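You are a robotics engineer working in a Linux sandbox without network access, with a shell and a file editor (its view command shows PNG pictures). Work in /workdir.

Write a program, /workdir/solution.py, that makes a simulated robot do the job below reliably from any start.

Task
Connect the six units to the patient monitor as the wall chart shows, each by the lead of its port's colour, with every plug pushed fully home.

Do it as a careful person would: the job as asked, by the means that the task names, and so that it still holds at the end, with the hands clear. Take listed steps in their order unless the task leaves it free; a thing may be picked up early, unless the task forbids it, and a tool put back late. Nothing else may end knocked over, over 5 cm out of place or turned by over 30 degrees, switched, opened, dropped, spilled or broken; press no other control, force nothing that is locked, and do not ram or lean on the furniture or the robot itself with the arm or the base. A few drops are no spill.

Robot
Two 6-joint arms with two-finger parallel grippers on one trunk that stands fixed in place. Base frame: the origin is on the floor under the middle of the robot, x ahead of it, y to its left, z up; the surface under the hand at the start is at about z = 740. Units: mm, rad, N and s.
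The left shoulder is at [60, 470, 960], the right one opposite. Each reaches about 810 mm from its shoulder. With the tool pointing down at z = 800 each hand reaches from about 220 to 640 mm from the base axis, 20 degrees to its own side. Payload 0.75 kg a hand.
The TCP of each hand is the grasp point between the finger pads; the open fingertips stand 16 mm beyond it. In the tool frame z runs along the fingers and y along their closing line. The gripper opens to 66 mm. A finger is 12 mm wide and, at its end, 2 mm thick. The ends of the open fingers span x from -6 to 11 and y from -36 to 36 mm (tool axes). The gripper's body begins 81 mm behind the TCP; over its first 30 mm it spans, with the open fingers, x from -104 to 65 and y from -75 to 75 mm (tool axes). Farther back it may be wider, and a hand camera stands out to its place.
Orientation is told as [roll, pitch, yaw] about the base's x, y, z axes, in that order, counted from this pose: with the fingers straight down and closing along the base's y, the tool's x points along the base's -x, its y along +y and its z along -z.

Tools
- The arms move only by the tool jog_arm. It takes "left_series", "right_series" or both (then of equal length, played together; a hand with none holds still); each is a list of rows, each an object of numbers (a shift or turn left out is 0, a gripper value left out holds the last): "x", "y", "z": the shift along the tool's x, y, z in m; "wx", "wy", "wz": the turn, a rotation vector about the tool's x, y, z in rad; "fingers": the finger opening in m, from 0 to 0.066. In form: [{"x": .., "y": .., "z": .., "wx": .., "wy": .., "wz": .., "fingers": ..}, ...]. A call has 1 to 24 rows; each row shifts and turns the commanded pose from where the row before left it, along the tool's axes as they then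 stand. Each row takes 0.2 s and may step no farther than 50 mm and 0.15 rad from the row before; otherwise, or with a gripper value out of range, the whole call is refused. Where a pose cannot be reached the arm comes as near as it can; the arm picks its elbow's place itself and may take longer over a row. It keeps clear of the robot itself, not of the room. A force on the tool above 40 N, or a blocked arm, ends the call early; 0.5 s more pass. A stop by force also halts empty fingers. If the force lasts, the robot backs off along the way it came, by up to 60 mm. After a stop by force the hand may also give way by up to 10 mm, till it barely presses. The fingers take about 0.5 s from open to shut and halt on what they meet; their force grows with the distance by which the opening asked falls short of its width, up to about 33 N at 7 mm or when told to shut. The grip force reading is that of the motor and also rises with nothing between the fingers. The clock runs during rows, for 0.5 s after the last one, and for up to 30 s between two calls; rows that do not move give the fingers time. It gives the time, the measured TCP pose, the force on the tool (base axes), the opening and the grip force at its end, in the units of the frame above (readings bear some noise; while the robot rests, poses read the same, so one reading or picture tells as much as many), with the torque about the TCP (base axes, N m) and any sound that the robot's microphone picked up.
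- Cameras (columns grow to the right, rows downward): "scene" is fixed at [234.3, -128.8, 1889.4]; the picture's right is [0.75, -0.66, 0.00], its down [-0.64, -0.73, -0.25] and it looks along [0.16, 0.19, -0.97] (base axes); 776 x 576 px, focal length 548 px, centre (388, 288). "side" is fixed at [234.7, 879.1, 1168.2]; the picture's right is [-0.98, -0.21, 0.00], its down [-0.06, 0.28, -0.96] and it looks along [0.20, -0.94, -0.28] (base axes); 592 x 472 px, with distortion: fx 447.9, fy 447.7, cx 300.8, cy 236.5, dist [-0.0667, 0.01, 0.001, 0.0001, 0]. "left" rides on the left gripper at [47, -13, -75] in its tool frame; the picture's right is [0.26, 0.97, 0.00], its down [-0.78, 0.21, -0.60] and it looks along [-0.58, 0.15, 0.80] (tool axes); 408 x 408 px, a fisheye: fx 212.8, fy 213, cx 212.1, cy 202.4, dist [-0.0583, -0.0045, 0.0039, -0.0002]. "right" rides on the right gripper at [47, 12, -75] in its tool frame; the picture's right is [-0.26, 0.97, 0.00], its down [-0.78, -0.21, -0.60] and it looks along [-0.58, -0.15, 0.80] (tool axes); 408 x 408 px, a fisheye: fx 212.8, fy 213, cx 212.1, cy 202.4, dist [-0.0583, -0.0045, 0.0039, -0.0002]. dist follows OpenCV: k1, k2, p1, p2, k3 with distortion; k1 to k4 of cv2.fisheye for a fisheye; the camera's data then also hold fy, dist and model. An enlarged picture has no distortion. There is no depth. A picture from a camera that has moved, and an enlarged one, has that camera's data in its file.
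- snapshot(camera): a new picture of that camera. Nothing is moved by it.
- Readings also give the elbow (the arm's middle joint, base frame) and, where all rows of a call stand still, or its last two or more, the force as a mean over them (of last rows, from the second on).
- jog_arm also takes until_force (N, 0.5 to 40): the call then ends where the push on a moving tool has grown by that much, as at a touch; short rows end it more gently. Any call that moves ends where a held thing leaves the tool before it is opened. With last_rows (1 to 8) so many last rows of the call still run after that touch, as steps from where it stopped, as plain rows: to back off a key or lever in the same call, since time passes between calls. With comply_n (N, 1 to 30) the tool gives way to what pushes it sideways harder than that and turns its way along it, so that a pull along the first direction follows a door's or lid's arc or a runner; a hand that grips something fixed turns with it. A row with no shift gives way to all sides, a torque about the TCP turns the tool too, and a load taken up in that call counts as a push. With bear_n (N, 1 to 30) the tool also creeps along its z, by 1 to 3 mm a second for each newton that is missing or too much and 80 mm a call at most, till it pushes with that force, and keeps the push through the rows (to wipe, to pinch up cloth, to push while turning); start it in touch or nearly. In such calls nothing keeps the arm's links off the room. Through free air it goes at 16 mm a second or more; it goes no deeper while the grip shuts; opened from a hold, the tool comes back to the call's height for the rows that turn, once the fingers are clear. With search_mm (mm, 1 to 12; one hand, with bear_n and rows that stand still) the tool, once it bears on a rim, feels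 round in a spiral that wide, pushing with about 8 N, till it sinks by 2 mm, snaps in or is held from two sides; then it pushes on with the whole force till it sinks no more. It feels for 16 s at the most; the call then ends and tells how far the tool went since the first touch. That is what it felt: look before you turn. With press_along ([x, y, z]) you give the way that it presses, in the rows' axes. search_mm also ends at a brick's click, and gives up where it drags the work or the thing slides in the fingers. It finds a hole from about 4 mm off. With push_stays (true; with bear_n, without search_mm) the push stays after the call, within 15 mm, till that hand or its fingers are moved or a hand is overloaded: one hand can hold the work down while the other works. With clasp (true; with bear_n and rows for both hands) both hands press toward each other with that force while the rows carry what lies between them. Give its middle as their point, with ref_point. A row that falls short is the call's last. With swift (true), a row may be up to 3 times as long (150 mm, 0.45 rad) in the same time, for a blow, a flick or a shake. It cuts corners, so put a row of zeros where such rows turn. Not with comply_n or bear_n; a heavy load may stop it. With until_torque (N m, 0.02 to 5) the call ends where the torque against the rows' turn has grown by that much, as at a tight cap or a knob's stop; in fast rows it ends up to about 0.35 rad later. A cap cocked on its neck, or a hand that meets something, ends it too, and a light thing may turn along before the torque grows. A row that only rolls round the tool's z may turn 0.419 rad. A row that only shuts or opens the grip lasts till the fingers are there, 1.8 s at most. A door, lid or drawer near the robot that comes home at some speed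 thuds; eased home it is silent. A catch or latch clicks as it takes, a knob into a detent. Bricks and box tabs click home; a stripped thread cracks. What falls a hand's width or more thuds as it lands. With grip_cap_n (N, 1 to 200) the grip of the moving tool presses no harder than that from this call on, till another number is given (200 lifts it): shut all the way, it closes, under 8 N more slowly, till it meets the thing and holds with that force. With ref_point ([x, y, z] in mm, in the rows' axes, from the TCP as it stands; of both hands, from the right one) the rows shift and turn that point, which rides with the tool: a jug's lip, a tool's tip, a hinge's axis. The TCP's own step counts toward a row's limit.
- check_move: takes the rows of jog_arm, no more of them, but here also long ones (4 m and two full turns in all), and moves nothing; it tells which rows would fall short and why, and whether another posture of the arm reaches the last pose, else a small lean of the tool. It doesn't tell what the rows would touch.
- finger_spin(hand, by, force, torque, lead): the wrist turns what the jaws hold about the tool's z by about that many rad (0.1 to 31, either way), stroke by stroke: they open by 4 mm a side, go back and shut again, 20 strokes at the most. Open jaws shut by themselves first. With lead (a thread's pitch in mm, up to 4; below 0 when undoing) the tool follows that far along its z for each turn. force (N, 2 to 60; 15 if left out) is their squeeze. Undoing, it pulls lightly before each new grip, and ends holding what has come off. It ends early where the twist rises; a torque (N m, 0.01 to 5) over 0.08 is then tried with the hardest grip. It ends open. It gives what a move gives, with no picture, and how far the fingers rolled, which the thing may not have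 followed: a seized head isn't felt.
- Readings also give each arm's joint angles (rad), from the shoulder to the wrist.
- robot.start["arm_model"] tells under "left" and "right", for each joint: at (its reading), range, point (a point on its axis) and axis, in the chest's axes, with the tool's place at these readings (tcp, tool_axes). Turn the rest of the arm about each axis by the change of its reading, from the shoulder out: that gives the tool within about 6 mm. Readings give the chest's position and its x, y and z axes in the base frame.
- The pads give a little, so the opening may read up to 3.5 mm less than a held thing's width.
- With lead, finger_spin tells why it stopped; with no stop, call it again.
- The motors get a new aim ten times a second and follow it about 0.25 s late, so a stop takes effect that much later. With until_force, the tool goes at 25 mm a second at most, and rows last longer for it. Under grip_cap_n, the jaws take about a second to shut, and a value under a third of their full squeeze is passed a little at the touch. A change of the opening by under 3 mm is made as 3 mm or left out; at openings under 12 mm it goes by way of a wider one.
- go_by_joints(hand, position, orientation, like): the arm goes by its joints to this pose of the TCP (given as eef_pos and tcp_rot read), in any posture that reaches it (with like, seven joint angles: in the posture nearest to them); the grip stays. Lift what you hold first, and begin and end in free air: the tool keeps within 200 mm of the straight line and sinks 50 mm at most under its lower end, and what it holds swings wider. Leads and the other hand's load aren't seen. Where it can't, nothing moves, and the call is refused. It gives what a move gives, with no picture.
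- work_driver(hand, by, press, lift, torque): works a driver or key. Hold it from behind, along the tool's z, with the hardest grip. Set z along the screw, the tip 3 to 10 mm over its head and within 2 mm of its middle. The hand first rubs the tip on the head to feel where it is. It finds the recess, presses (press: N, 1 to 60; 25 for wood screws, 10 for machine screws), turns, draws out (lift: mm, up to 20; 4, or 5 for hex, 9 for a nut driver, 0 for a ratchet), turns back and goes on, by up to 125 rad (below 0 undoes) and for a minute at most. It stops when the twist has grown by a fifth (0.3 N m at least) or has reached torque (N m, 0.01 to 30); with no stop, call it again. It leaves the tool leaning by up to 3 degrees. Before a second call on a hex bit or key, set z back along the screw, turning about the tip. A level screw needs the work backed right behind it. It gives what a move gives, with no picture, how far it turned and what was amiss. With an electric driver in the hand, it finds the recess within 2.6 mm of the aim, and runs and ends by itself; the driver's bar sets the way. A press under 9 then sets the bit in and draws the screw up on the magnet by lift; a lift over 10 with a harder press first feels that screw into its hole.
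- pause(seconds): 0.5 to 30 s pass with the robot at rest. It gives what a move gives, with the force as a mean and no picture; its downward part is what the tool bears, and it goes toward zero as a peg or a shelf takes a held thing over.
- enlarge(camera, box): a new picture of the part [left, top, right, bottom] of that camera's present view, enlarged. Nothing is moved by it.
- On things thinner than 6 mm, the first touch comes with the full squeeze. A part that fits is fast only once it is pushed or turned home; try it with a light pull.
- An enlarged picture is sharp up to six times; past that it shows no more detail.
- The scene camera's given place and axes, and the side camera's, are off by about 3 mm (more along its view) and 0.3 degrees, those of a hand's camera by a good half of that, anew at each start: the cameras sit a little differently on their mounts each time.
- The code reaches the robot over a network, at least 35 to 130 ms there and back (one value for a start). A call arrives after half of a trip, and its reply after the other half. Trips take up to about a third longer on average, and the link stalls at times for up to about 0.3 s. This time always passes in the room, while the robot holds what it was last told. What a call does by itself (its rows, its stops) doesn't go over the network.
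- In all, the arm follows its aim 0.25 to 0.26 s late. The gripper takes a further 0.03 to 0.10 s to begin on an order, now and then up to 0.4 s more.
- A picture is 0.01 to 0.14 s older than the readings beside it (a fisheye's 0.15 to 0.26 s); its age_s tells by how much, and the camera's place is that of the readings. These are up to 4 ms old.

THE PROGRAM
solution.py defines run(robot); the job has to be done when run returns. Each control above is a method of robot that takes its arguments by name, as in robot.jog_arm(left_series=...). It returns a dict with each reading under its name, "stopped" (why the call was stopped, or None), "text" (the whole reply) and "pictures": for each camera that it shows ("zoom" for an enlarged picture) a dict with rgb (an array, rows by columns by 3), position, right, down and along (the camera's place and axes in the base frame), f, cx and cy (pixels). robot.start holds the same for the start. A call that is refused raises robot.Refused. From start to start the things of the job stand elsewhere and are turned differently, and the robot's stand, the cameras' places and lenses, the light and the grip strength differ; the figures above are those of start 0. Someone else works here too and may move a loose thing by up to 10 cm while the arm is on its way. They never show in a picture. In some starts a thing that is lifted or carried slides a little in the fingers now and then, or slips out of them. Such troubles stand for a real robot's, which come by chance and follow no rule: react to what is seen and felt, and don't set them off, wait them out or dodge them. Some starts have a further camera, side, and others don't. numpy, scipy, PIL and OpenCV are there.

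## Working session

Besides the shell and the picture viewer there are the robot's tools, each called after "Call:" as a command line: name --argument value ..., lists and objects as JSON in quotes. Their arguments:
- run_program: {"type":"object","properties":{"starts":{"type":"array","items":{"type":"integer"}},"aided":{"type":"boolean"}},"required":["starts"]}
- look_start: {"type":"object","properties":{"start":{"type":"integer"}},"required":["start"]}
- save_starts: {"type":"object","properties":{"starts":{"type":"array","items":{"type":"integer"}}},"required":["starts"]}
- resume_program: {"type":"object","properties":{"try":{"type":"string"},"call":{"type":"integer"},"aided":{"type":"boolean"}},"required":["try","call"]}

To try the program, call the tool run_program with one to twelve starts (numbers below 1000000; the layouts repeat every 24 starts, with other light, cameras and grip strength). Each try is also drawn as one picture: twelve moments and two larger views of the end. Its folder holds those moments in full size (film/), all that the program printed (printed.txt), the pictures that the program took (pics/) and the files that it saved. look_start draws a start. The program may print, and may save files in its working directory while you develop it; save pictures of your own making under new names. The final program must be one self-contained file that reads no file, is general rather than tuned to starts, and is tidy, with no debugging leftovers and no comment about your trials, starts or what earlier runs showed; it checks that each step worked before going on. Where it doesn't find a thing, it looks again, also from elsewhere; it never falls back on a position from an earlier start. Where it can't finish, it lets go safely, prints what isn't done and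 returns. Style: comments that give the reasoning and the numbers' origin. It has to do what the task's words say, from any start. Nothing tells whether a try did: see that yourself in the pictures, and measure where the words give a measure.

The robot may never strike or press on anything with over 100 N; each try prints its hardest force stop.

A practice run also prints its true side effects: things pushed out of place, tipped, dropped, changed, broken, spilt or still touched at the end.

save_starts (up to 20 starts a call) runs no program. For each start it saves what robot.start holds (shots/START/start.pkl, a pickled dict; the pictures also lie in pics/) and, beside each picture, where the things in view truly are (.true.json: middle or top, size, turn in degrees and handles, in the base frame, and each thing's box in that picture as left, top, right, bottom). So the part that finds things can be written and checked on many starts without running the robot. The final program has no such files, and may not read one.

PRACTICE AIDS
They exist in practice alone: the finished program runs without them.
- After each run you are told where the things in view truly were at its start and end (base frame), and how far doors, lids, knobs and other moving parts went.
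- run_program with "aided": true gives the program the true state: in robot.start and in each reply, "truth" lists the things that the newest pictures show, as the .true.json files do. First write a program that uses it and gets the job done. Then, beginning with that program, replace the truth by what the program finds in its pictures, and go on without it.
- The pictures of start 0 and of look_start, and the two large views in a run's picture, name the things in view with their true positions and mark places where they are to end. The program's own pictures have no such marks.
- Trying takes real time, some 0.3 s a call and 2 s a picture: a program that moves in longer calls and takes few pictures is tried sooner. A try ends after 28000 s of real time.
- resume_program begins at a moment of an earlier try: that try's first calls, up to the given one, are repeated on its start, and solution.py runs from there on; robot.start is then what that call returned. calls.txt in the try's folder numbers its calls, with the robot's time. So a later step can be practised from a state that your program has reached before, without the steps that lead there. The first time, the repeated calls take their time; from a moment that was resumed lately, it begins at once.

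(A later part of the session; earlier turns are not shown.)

```bash
cd /workdir && ls && wc -l src/*.py
```

```text
an.py
an2.py
an3.py
arm.py
ba.py
base.py
build.py
dbg.py
e.py
ed.py
ev.sh
exp
expbase.py
g1.py
lay.py
mont.py
near.py
ns.sh
nt.sh
old
pics
plan_view.py
plot.py
pv.py
rec.py
replay.py
runs
shots
show.py
solution.py
src
src_030
src_033
src_036
src_039
src_040
src_041
src_042
start0
strip.py
surveys.py
sv.py
t1.py
t10.py
t11.py
t12.py
t13.py
t14.py
t15.py
t16.py
t17.py
t18.py
t19.py
t2.py
t20.py
t21.py
t22.py
t23.py
t24.py
t25.py
t26.py
t27.py
t28.py
t29.py
t3.py
t30.py
t31.py
t32.py
t33.py
t34.py
t35.py
t36.py
t37.py
t38.py
t39.py
t4.py
t40.py
t41.py
t42.py
t43.py
t44.py
t45.py
t46.py
t47.py
t48.py
t49.py
t5.py
t50.py
t6.py
t7.py
t8.py
t9.py
tr.py
v
vis.py
   187 src/m1_geom.py
   466 src/m2_vision.py
   243 src/m3_arm.py
   141 src/m4_room.py
   312 src/m5_scene.py
   429 src/m6_ways.py
   552 src/m7_job.py
  2330 total
```

```bash
cd /workdir && cat src/m7_job.py
```

```text
from m6_ways import *

# ---------------------------------------------------------------- the job
USUAL_ORDER = 'orange', 'yellow', 'blue', 'red', 'black', 'green'  # on each side, from the units towards the robot
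AIMS = ((0, 0), (0, 0), (0, 1.5), (0, -1.5))  # mm off the port's middle, try by try
# A tip that has found its hole slides in by 4 mm before its catch resists; the green one by 8, a jack by 12.
FOUND = {'yellow': 6., 'red': 2., 'blue': 2., 'green': 4., 'black': 2., 'orange': 6.}


class Askew(Trouble):
    """The plug sits in the fingers so that it cannot go on."""


def fuse(T, cov, fit):
    """The belief (T, cov) after a fit that started from it."""
    info, pull = fit.evidence()
    cov = np.linalg.inv(np.linalg.inv(cov) + info)
    return nudge(T, cov @ (pull + info @ offset(T, fit.pose))), cov


def close(A, B, shift, angle):
    d = offset(A, B)
    return norm(d[:3]) < shift and norm(d[3:]) < angle


def between_pads(held, opening):
    """The pads centre a plug and turn it along themselves. Shut to under 15 mm, they hold it by its broad faces."""
    axis = held[:3, 0]
    held = frame(turn(np.cross(axis, unit(axis * [1, 0, 1]))) @ held[:3, :3], held[:3, 3] * [1, 0, 1])
    return held if opening > 15 else rolled(squared(held, 0), -np.copysign(np.pi / 2, off_pads(held)))


def crowded(view, plug):
    """Whether something lies where the fingertips shut on a plug: things have sharp edges, shadows have not."""
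    P = apply(level(plug), lattice(np.r_[-9:8], np.r_[-21:-11, 12:22], [-4]).reshape(17, 2, 10, 3))
    light = np.log(view.sample(view.project(P), cv2.blur(view.rgb, (3, 3))) + 15)
    steps = np.hypot(light[2:, :, 1:-1] - light[:-2, :, 1:-1], light[1:-1, :, 2:] - light[1:-1, :, :-2]).max(-1)
    steps *= crosses_box(apply(inv(plug), view.eye), apply(inv(plug), P[1:-1, :, 1:-1]), [0, 0, 0], BODY + 2) > 1
    note('beside', np.sort(steps.ravel())[-10].round(2))  # DEV
    return (steps > .5).sum() >= 10


class Job(Leads):
    def __init__(self, robot):
        super().__init__(robot)
        self.task = None    # (colour, device) of the plug in hand
        self.target = None  # the pose of the plug that is being gone for
        self.proud = set()  # plugs that are in, but stand off their plates
        self.strayed = {}   # for each lead, whether it lay far from its own side when its turn came
        self.tugs = collections.Counter()

    def insist(self, step, *arguments):
        return any(self.attempt(step, *arguments) for _ in range(3))

    def prepare(self):
        """Whether both arms could be calibrated on the monitor; the units are then looked for."""
        for arm in self.arms:
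            self.insist(arm.command, PARK)
        if not all(self.insist(self.calibrate, arm) for arm in self.arms):
            return False
        for side in (-1, 1, -1, 1):
            self.attempt(self.find_units, side)
        self.colours = [colour for colour in COLOURS if colour in self.devices]
        save(self)  # DEV
        return True

    def back_up_devices(self):
        """Of the units on one side, those that stand farthest out go first, as they are in the way of the others."""
        for _ in range(2):
            if self.attempt(self.back_up_monitor):
                break
            self.attempt(self.find_device, 'blue', 'monitor')
        self.backed = self.devices['monitor']
        for colour in sorted(self.colours, key=lambda colour: (self.devices[colour][1, 3] * self.busy.side < 0,
                                                               -self.slack(colour))):
            note('slack', colour, '%.0f' % self.slack(colour))  # DEV
            if self.slack(colour) > 8:
                self.attempt(self.back_up, colour)

    def find_leads(self):
        fits = {colour: [] for colour in COLOURS}
        for y in self.busy.side * np.array([440, 240, 0, -240, -440]):
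            self.overlook(y)
            for colour in COLOURS:
                self.spot_plugs(colour, fits[colour])
        if self.runs_into_unit('black'):
            self.draped.add('black')

    def draw_off(self, colour):
        """A loop that lies on top of a unit hangs across its port, and would catch on its corner."""
        save(self)  # DEV
        self.locate(colour)
        plug, way = self.way_off(colour)
        note('ROUND', colour, 'off', eul(plug).round(), way.arm.hand, np.round(way.grip), eul(way.spot)[[0, 1, 5]].round())  # DEV
        self.task = colour, 'monitor'
        self.grasp(colour, self.hover(colour, plug, way), way)
        self.deliver(*self.task, way)
        self.attempt(self.locate, colour)

    def sort_leads(self):
        """Puts the leads in the order that disturbs the others least: a lead drags the plugs that lie in its loop, and
        its cable comes to hang over those that lie between it and its ports. One that was drawn off a unit lies on top.

        Else the short leads go first, as they end up inside the arcs of the long ones; then the side whose arm is
        farther from the monitor, as its plugs may have to be laid out for the other arm.
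        """
        def within(corners, other):
            return sum(ramp(depth_in(corners, T), -25, 0) for T in self.loose[other]) if corners else 0

        harm, far_side = {}, -np.sign(apply(self.bench, [-155, 0, 0])[1])
        for colour, other in itertools.permutations(self.colours, 2):
            length = 150 if colour in SHORT else 250  # of the lead, laid double
            loop = [apply(T, [x, 0, 0]) for T in self.loose[colour] for x in (0, -length)]
            below = other in self.draped and colour not in SHORT and self.side(colour) == self.side(other)
            harm[colour, other] = within(loop + self.arc(colour), other) + within(loop, other) + 1.5 * below
        note('harm', {a[:3] + '>' + b[:3]: round(float(h), 1) for (a, b), h in harm.items() if h})  # DEV
        usual = sorted(self.colours, key=lambda c: (c not in SHORT and self.side(c) != far_side, USUAL_ORDER.index(c)))
        self.colours = min(itertools.permutations(usual),
                           key=lambda order: round(sum(harm[pair] for pair in itertools.combinations(order, 2)), 1))
        note('ORDER', self.colours)  # DEV

    def hover(self, colour, plug, way):
        """Goes over a plug and gives its pose as seen from there; a look from straight above cannot tell its roll."""
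        self.travel(way.arm, way.q, opening=way.grip.opening(plug))
        fit = fit_loose(way.arm.view(plug[:3, 3], 40), colour, plug, self.behind_seats)
        note('standoff', fit.hits, '%.2f' % fit.share, eul(inv(plug) @ fit.pose).round(1), eul(fit.pose).round())  # DEV
        if fit.share < .5 or fit.hits < 45:
            raise Trouble(f'the {colour} plug is no longer where it was')
        return fit

    def grasp(self, colour, fit, way):
        arm, grip = way.arm, way.grip
        plug, cov = fuse(fit.pose, spread(3, 3, 2, .1, .1, .1), fit)
        if crowded(fit.view, plug):
            grip = grip._replace(clear=max(grip.clear, OVER_CABLE))
        arm.glide(shifted(grip.pose(plug, self.table), 14 * grip.leaning(plug)[:3, 2]), rest=2, fingers=grip.opening(plug))
        fit = Fit(arm.view(plug[:3, 3], 26), plug, cov + spread(.7, .7, .7, .015, .015, .015), plug_model(colour))
        note('near', fit.hits, '%.2f' % fit.share, eul(inv(plug) @ fit.pose).round(1), eul(fit.pose).round(1))  # DEV
        self.shut_on(arm, colour, fit.pose if fit.share > .5 else plug, grip)
        self.loose[colour] = [T for T in self.loose[colour] if norm((T - plug)[:3, 3]) > 15]

    def reach_down(self, arm, tool):
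        """Friction can take the hand 5 mm astray, so that a finger lands on the plug; it is then set down anew."""
        for _ in range(3):
            arm.creep(tool)
            short = arm.pose[2, 3] - tool[2, 3]
            if short < 5.5:
                return close(arm.pose, tool, 1.3, .03) or arm.creep(tool)
            arm.relax()
            arm.creep(raised(tool, short + 4))
        raise Trouble('something lies under the fingers')

    def shut_on(self, arm, colour, plug, grip):
        """The pads give by 1 to 1.4 mm; less means that a cable is pinched too, and the plug is taken higher up. A body
        that is taken over its corners may roll onto its faces."""
        self.reach_down(arm, grip.pose(plug, self.table))
        held = inv(arm.pose) @ plug
        arm.grip(0)
        note('shut', arm.opening, 'of %.1f' % grip.width, grip.clear)  # DEV
        if arm.opening > grip.width - .85 and grip.clear < OVER_CABLE:
            arm.grip(grip.width + 5)
            return self.shut_on(arm, colour, plug, grip._replace(clear=OVER_CABLE))
        if not 11.5 < arm.opening < grip.width:
            raise Trouble(f'the fingers shut on {arm.opening:.0f} mm, not on the {colour} plug alone')
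        arm.held = between_pads(held, arm.opening)

    def inspect(self, arm, colour):
        """Sees how the plug now sits in the fingers; gives whether that is much as it was."""
        view, before = arm.view(apply(arm.pose, arm.held[:3, 3]), 28), arm.held
        guess = between_pads(before, arm.opening)
        rolls = [0] if abs(np.sin(2 * off_pads(guess))) < .12 else np.radians([0, -12, 12, -24, 24, -36, 36])
        fit = max((fit_held(view, colour, rolled(guess, roll)) for roll in rolls), key=lambda fit: fit.share)
        note('in hand', fit.hits, '%.2f' % fit.share, eul(inv(arm.held) @ inv(view.tool) @ fit.pose).round(1), arm.opening)  # DEV
        if arm.opening < 11 or fit.share < .6:
            raise Trouble(f'the {colour} plug is not seen in the fingers')
        arm.held = inv(view.tool) @ fit.pose
        return close(before, arm.held, 3, .05)

    def carry(self, arm, colour, options):
        """Takes the first of the options for carry_path that is free, and gives the last pose of it. The plug never
        sits quite as planned, so the way may come 3 mm closer to things than the plan did."""
        for option, leeway in itertools.product(options, (0, 3)):
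            path = self.carry_path(arm, colour, arm.q, *option, leeway)
            if path:
                arm.swing(path, stride=30, rest=3)
                return option[2][-1]
        raise Askew(f'no free way for the {colour} plug')

    def let_go(self, arm):
        arm.relax()
        arm.grip(max(RELEASE_OPENING, min(arm.opening + 6, 40)))
        arm.held = None
        ways_out = [raised(along(arm.pose, 0, 0, -back), up) for back, up in ((25, 25), (45, 0), (0, 40))]
        free = self.free(arm, 0, [arm.q])
        arm.glide(max(ways_out, key=lambda T: bool(path := arm.follow(arm.q, [T])) and free(np.array(path)).all()), rest=2)

    def set_down(self, colour, name, way):
        """Sets a held plug on the way's spot. There it is let go, or the hand pivots on it: in a grip of 3 N it cannot
        spring away, yet the table keeps it level. If it has tipped up all the same, the hand would meet the monitor, so
        the fingers open just enough for it to drop flat."""
        arm = way.arm
        held, goal, onward = self.landing(colour, arm.held, way.spot)
        arm.glide(self.carry(arm, colour, [(held, goal, onward)]) @ inv(held), rest=2)
        if not way.then:
            self.loose[colour].append(way.spot)
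            return self.let_go(arm)
        plug = upright([*(arm.pose @ held)[:2, 3], self.table + BODY[2]], yaw_of(arm.pose @ held))
        tool = way.then.pose(plug, self.table)
        tool = shifted(tool, plug[:3, 0] * (apply(arm.pose - tool, PAD) @ plug[:3, 0]))
        arm.grip(0, 3)
        arm.glide(raised(tool, 2))
        self.reach_down(arm, tool)
        arm.held = between_pads(inv(arm.pose) @ plug, arm.opening)
        note('pivoted', arm.opening, arm.reply[arm.hand + '_gripper_force'], eul(inv(tool) @ arm.pose).round(1))  # DEV
        arm.grip(0)
        self.inspect(arm, colour)
        if name == 'monitor' and (arm.pose @ arm.held)[2, 0] > .06:
            note('RESEAT')  # DEV
            arm.grip(way.then.width + 4)
            self.shut_on(arm, colour, plug, way.then)

    def tug(self, colour):
        """Draws a plug that cannot be found or grasped onto the open table by its cable. One that is not seen at all
        is taken to lie beyond the stretch of cable that is farthest from the other end."""
        self.tugs[colour] += 1
        ends = self.seats(colour) + self.loose[colour] or [self.port(colour, colour)]
        plug = self.target
        strands = self.strands(colour, (ends[-1] if plug is None else plug)[:3, 3])
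        if plug is None and strands:
            last = max(strands, key=lambda T: norm((T - ends[0])[:3, 3]) - T[0, 3])
            plug = shifted(last, 50 * unit((last - ends[0])[:3, 3] * [1, 1, 0]))
        strand, way = self.way_by_cable(colour, self.floor() if plug is None else plug, strands)
        note('TUG', colour, eul(plug).round(), eul(strand).round(), way.arm.hand, np.round(way.grip), eul(way.spot).round())  # DEV
        arm, move = way.arm, (way.spot - strand)[:3, 3]
        self.travel(arm, way.q, opening=22)
        for height in (20, 8):
            middle = raised(strand, 2.5 - BODY[2])[:3, 3]
            seen = [apply(inv(strand), T[:3, 3]) for T in find_shapes(arm.view(middle, 35), CABLE_SHAPE, colour, middle, 40, self.hidden)
                    if abs(T[:3, 0] @ strand[:3, 0]) > .8]
            if seen:
                strand = along(strand, 0, min(seen, key=norm)[1])
            elif height == 20:
                raise Trouble(f'the {colour} cable is no longer where it was')
            arm.glide(raised(way.grip.pose(strand, self.table), height), rest=2)
        self.reach_down(arm, raised(way.grip.pose(strand, self.table), -1.5))
        arm.grip(0)
        note('cable', arm.opening)  # DEV
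        held, goal, onward = self.landing(colour, inv(arm.pose) @ strand, shifted(strand, move))
        arm.glide(raised(arm.pose, LIFT))
        arm.glide(raised(self.carry(arm, colour, [(held, goal, onward)]) @ inv(held), 6), rest=2)
        self.let_go(arm)

    def sight_port(self, arm, colour, name):
        def covered(view, P):
            T = inv(view.tool @ arm.held)
            return self.behind_seats(view, P) | (crosses_box(apply(T, view.eye), apply(T, P), [0, 0, 0], BODY + 1) < 1)
        for side, up in ((0, 0), (18, 10), (0, 25), (-36, 0)):  # plug, finger or cable may hide the plate
            if side or up:
                arm.glide(raised(along(arm.pose, 0, arm.side * side), up), rest=3)
            view = arm.view(self.port(colour, name)[:3, 3], 60 if name == 'monitor' else 40)
            if self.sight(view, colour, name, 30, covered):
                return
        raise Trouble(f'the {colour} port of the {label(name)} was not seen')

    def press(self, push, colour, name, daring=2):
        """Pushes a plug in, harder whenever it stalls, until it is home, the device gives way or the hand is about to
        touch the monitor. Gives whether its tip found the hole. It snaps 2 mm before it is home."""
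< truncated lines 268-279 >
...           try:  # the lead for the next step presses too, and the robot stops at a reading of 40 N
                made = push.step(length if norm(arm.force) < 28 else .5, force, slant, light * max(0, force - 14) / 4)
            except Trouble:
                break
            if last or norm(arm.force) > 37 or norm(push.tip[1:]) > 6 and push.tip[0] > FOUND[colour] + 2:
                break
            if arm.snapped:
                length = 2
            elif made < 1.2 and force > 2 and push.tip[0] < FOUND[colour] + (force > 15):
                return False
            elif made < 1.5:
                force, length = force + (5 if force < 15 else 3), 1.5
            else:
                length = 4 if force < 12 else 1.5
        return arm.snapped or push.tip[0] > FOUND[colour]

    def leave(self, push, colour, name):
        """Lets go of a plug in its port; a tip that went deeper than it is long has slid the device."""
        self.devices[name] = along(self.devices[name], max(0, push.tip[0] - TIP[colour] - 1.5))
        self.home.add((colour, name))
        (self.proud.discard if push.arm.snapped else self.proud.add)((colour, name))
        self.let_go(push.arm)

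    def plug_in(self, arm, colour, name):
        for aim in AIMS:
            for _ in range(3):
                seat = self.carry(arm, colour, self.approaches(arm, arm.held, colour, name))
                if self.inspect(arm, colour):
                    break
            else:
                raise Askew(f'the {colour} plug keeps slipping')
            self.sight_port(arm, colour, name)
            save(self)  # DEV
            nose = along(for_port(colour, arm.held), BODY[0] + TIP[colour])
            push = Push(arm, nose, rolled(along(self.port(colour, name), 0, *aim), roll_of(seat)))
            push.line_up((GAP, 19, 14, 10, 6, 2))
            entered = self.press(push, colour, name)
            note('HOME' if arm.snapped else 'STUCK' if entered else 'MISSED', colour, name, push.tip.round(1), 'roll %.0f' % np.degrees(roll_of(seat)))  # DEV
            if entered:  # pulling back now would drag the device along
                self.leave(push, colour, name)
                return arm.snapped or self.check(colour, name)
            arm.view(apply(arm.pose, arm.held[:3, 3]), 40)  # DEV
            push.withdraw(GAP)
        raise Trouble(f'the {colour} plug did not go into the {label(name)}')

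    def check(self, colour, name):
        """Looks whether a plug sits against its plate. One that has not snapped in, or stands off in two looks, is
        pushed again; one whose colour is missing in two looks is no longer counted."""
        key, gone, off, pushes = (colour, name), 0, 0, 0
        for look in range(10):
            view = self.find_device(colour, name, (0, 60, -60)[look % 3])
            seat = along(self.port(colour, name), -BODY[0])
            fit = fit_seated(view, colour, seat)
            gap = -offset(seat, fit.pose)[0]
            body = view.cover(apply(fit.pose, lattice((-12, -9, -6, -3), (-5, 0, 5), [0])), colour, .75).mean()
            note('CHECK', colour, name, fit.hits, '%.2f' % fit.share, eul(inv(seat) @ fit.pose).round(1), '%.2f' % body)  # DEV
            if fit.share < .55:
                gone += body < .3
                if gone == 2:
                    return self.home.discard(key)
            elif gap < (1.9 if pushes else 1.4) and (pushes or key not in self.proud):  # at its catch: 2.3 mm or more
                return self.proud.discard(key)
            elif pushes == 5:
                return
            elif (off := off + 1) > 1 or key in self.proud:
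                self.proud.add(key)
                self.push_again(colour, name, fit, pushes)
                off, pushes = 0, pushes + 1

    def square_up(self, push, name):
        """Swings a unit by its plug, about the corner that bears on the rail, until it stands flush."""
        skew = self.skew(name)
        corner, steps = along(self.devices[name], DEPTH, -HALF_WIDTH * np.sign(skew)), int(abs(skew) / .05) + 1
        swing = corner @ upright([0, 0, 0], -skew / steps) @ inv(corner)
        for _ in range(steps):
            push.line, self.devices[name] = swing @ push.line, swing @ self.devices[name]
            push.step(.5, 7)
        push.step(.5, 12)
        push.line = along(push.line, 0, push.tip[1])
        note('SQUARED %.1f' % np.degrees(skew))  # DEV

    def push_again(self, colour, name, fit, count):
        """The arm whose shoulder is nearer the port's axis pushes straighter; at the monitor the arms take turns, as
        each cocks the plug its own way. A hand that cannot lean with a rolled plug takes it over its corners."""
        self.task, roll = (colour, name), np.degrees(roll_of(fit.pose))
        square = min((0, 90, -90), key=lambda across: abs(roll + across)) if colour in ROUND else 0
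        grips = [Grip(tilt, False, square - share * (roll + square), OVER_CABLE)
                 for share in (0, .5, 1) for tilt in (45, 52)]
        arms = sorted(self.arms, key=lambda arm: abs(apply(inv(level(fit.pose)), SHOULDER[arm.hand])[1]),
                      reverse=name == 'monitor' and count % 2 == 1)
        ways = [way for arm in arms for way, _ in self.grasps(fit.pose, grips, [arm])]
        if not ways:
            raise Trouble(f'the {colour} plug in the {label(name)} cannot be reached')
        arm, grip = ways[0].arm, ways[0].grip
        self.travel(arm, ways[0].q, opening=grip.opening(fit.pose))
        plug = Fit(arm.view(fit.pose[:3, 3], 35), fit.pose, spread(1.5, 1.5, 1.5, .05, .01, .01), plug_model(colour, True)).pose
        arm.glide(shifted(grip.pose(plug, self.table), 12 * grip.leaning(plug)[:3, 2]), rest=2)
        self.shut_on(arm, colour, plug, grip)
        nose = along(arm.held, BODY[0] + TIP[colour])
        tip = arm.pose @ nose
        push = Push(arm, nose, along(tip, -offset(self.port(colour, name), tip)[0]))
        if name != 'monitor' and abs(self.skew(name)) > .02 and push.strongest(HALF_WIDTH / DEPTH) < 40:
            self.square_up(push, name)
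        self.press(push, colour, name, 2 + 3 * count)
        note('AGAIN', colour[:3] + '/' + name[:3], 'home' if arm.snapped else 'stuck')  # DEV
        self.leave(push, colour, name)

    def pairs(self, colour, plugs):
        """(plug, device) in the order to be tried. A lead lies as a U and ends as one, so the left plug belongs in
        the left port. The monitor comes first, unless the lead has strayed: either way the other plug then trails on
        the side of its own port, and the two strands never cross. A long lead keeps to that order even with the wrong
        plug, or its other plug would end up under its own cable."""
        outward = np.mean([self.outward(colour, T) for T in plugs])
        strayed = self.strayed.setdefault(colour, outward < (20 if colour in SHORT else 190))
        names = [name for name in ('monitor', colour)[::-1 if strayed else 1] if (colour, name) not in self.home]
        if len(plugs) == 2:
            a, b = plugs
            lies_as_u = norm((a - b)[:3, 3]) < 100 and a[:3, 0] @ b[:3, 0] > 0
            a_is_left = np.cross((a + b)[:3, 0], (a - b)[:3, 3])[2] > 0 if lies_as_u else a[1, 3] > b[1, 3]
            plugs = [a, b] if a_is_left == (self.devices[names[0]][1, 3] > self.devices[names[1]][1, 3]) else [b, a]
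        return list(zip(2 * plugs, names) if colour in SHORT else zip(plugs, 2 * names[:1]))

    def way_down(self, arm, colour, name, pivot):
        arguments = colour, arm.pose @ arm.held, name, [(Way(arm, None, None), arm.held, arm.q)]
        return pivot and self.way_by_pivot(*arguments) or self.way_by_release(*arguments)

    def lift(self, arm, colour, name, spot=None):
        """Lifts a plug over the cables that hang from the ports; less, if none is in its way and it is either bound
        for a spot on the table or the first of a short lead."""
        line = np.linspace(arm.pose, self.port(colour, name) if spot is None else spot, 30)
        crosses = any(depth_in(arc, T) > -10 for arc in self.arcs() for T in line)
        low = spot is not None or colour in SHORT and not self.seats(colour)
        arm.glide(raised(arm.pose, LIFT if low and not crosses else PORT_HEIGHT + 5))

    def deliver(self, colour, name, way):
        """Takes a plug that has just been grasped along its way. One that the cable twists in the fingers is set down
        and gripped anew."""
        arm = way.arm
        self.lift(arm, colour, name, way.spot)
        for _ in range(3):
            try:
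                if way.spot is not None:
                    self.set_down(colour, name, way)
                    if not way.then:
                        return
                    self.lift(arm, colour, name)
                return self.plug_in(arm, colour, name)
            except Askew:  # pivoting mends neither a slide nor a grip by the wrong faces
                way = self.way_down(arm, colour, name, apply(inv(arm.held), PAD)[0] < 4 and arm.opening > 15)
                note('ASKEW', way and eul(way.spot).round())  # DEV
                if not way:
                    break
        raise Trouble(f'the {colour} plug sits askew in the fingers')

    def connect(self, colour):
        """Takes one of a lead's plugs to its port; or, where it cannot go there as it lies, to a better spot."""
        self.target = None
        if not self.attempt(self.settle, colour, colour) and (colour, colour) not in self.home:
            raise Trouble(f'the {colour} unit is not ready for its plug')
        pairs = self.pairs(colour, self.locate(colour))
        self.target = pairs[0][0]
        if self.under_cables(self.target[:3, 3], 15) and self.tugs[colour] < 2:  # the hand would lift that cable too
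            return self.tug(colour)
        # A long lead that has strayed was dragged by its loop, and may still be hooked round another. Taking one plug
        # 440 mm out draws the other through.
        hooked = self.strayed[colour] and colour not in SHORT and not self.seats(colour)
        for plug, name in pairs:
            self.task = colour, name
            for _ in range(3):
                self.target = plug
                way = (hooked and not on_side(colour, plug) and self.way_by_pivot(colour, plug, name, beyond=440)
                       or self.way(colour, plug, name))
                if not way:
                    break
                note('WAY' if way.spot is None else 'ROUND', colour, name, eul(plug).round(), way.arm.hand, np.round(way.grip), '' if way.spot is None else eul(way.spot)[[0, 1, 5]].round(), 'pivot' * bool(way.then))  # DEV
                fit = self.hover(colour, plug, way)
                if close(plug, fit.pose, 10, .17):
                    self.grasp(colour, fit, way)
                    return self.deliver(colour, name, way)
                plug = fit.pose
        self.target = pairs[0][0]
        raise Trouble(f'the {colour} plug lies out of reach')

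    def recover(self):
        """Frees the hand after trouble: a plug that is still held is laid on the open table."""
        arm = self.busy or self.arms[0]
        arm.relax()
        if arm.held is not None and arm.opening > 11:
            colour, name = self.task
            tip = apply(inv(self.port(colour, name)) @ arm.pose @ arm.held, [BODY[0] + TIP[colour], 0, 0])
            if tip[0] > FOUND[colour] + 2 and norm(tip[1:]) < 8:
                self.home.add(self.task)
                self.proud.add(self.task)
                self.let_go(arm)
                return self.check(colour, name)
            arm.grip(0)
            way = self.way_down(arm, colour, name, False) or next((
                Way(arm, None, None, spot) for spot, _ in self.spots(colour, arm.pose @ arm.held, name)
                if self.carry_path(arm, colour, arm.q, *self.landing(colour, arm.held, spot), 3)), None)
            if way:
                return self.set_down(colour, name, way)
        if arm.pose[2, 3] < self.table + 60 or arm.opening < 20:
            self.let_go(arm)

    def attempt(self, step, *arguments):
        """Whether a step went through; if not, the hand is freed."""
        try:
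            step(*arguments)
            return True
        except Trouble as trouble:
            trouble_seen(self, trouble)  # DEV
        for _ in range(3):
            try:
                self.recover()
                break
            except Trouble as further:
                note('FURTHER', further)  # DEV
        return False

    def take_stock(self, colour):
        """A lead that does not go straight in may have dragged others, and with them what they are plugged into."""
        for other in sorted(self.colours, key=lambda other: -self.busy.side * self.devices[other][1, 3]):
            if (other, other) in self.home and other != colour:
                self.attempt(self.find_device, other, other)
        self.attempt(self.settle, colour, 'monitor')

    def connect_lead(self, colour):
        """Two troubles in a row mean that the plug lies badly, so it is then drawn elsewhere by its cable."""
        troubles = 0
        for _ in range(9):
            before = len(self.seats(colour))
            if before == 2:
                return
            save(self)  # DEV
            troubles = 0 if self.attempt(self.connect, colour) else troubles + 1
            if troubles >= 2 and len(self.seats(colour)) < 2:
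                save(self)  # DEV
                self.attempt(self.tug, colour)
            if troubles or len(self.seats(colour)) == before and self.home:
                self.take_stock(colour)

    def connect_all(self):
        """A lead may catch on one that is in already, so at the end every plug is looked at once more."""
        for _ in range(3):
            for colour in self.colours:
                self.connect_lead(colour)
            save(self)  # DEV
            self.attempt(self.settle, 'blue', 'monitor')
            for key in sorted(self.home, key=lambda key: -self.busy.side * self.port(*key)[1, 3]):
                self.attempt(self.check, *key)
            if len(self.home - self.proud) == 2 * len(self.colours):
                return

    def finish(self):
        for arm in sorted(self.arms, key=lambda arm: arm is not self.busy):
            if arm.held is not None:
                self.attempt(self.let_go, arm)
            self.insist(self.travel, arm, PARK)
        for colour in COLOURS:
            for name in ('monitor', colour):
                if (colour, name) not in self.home - self.proud:
                    print(f'Not done: the {colour} lead is not home in the {label(name)}.')


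def run(robot):
    job = Job(robot)
    if job.prepare():
        job.insist(job.find_leads)
        for colour in sorted(job.draped.intersection(job.colours)):
            job.insist(job.draw_off, colour)
        job.back_up_devices()
        job.sort_leads()
        job.connect_all()
    job.finish()
```

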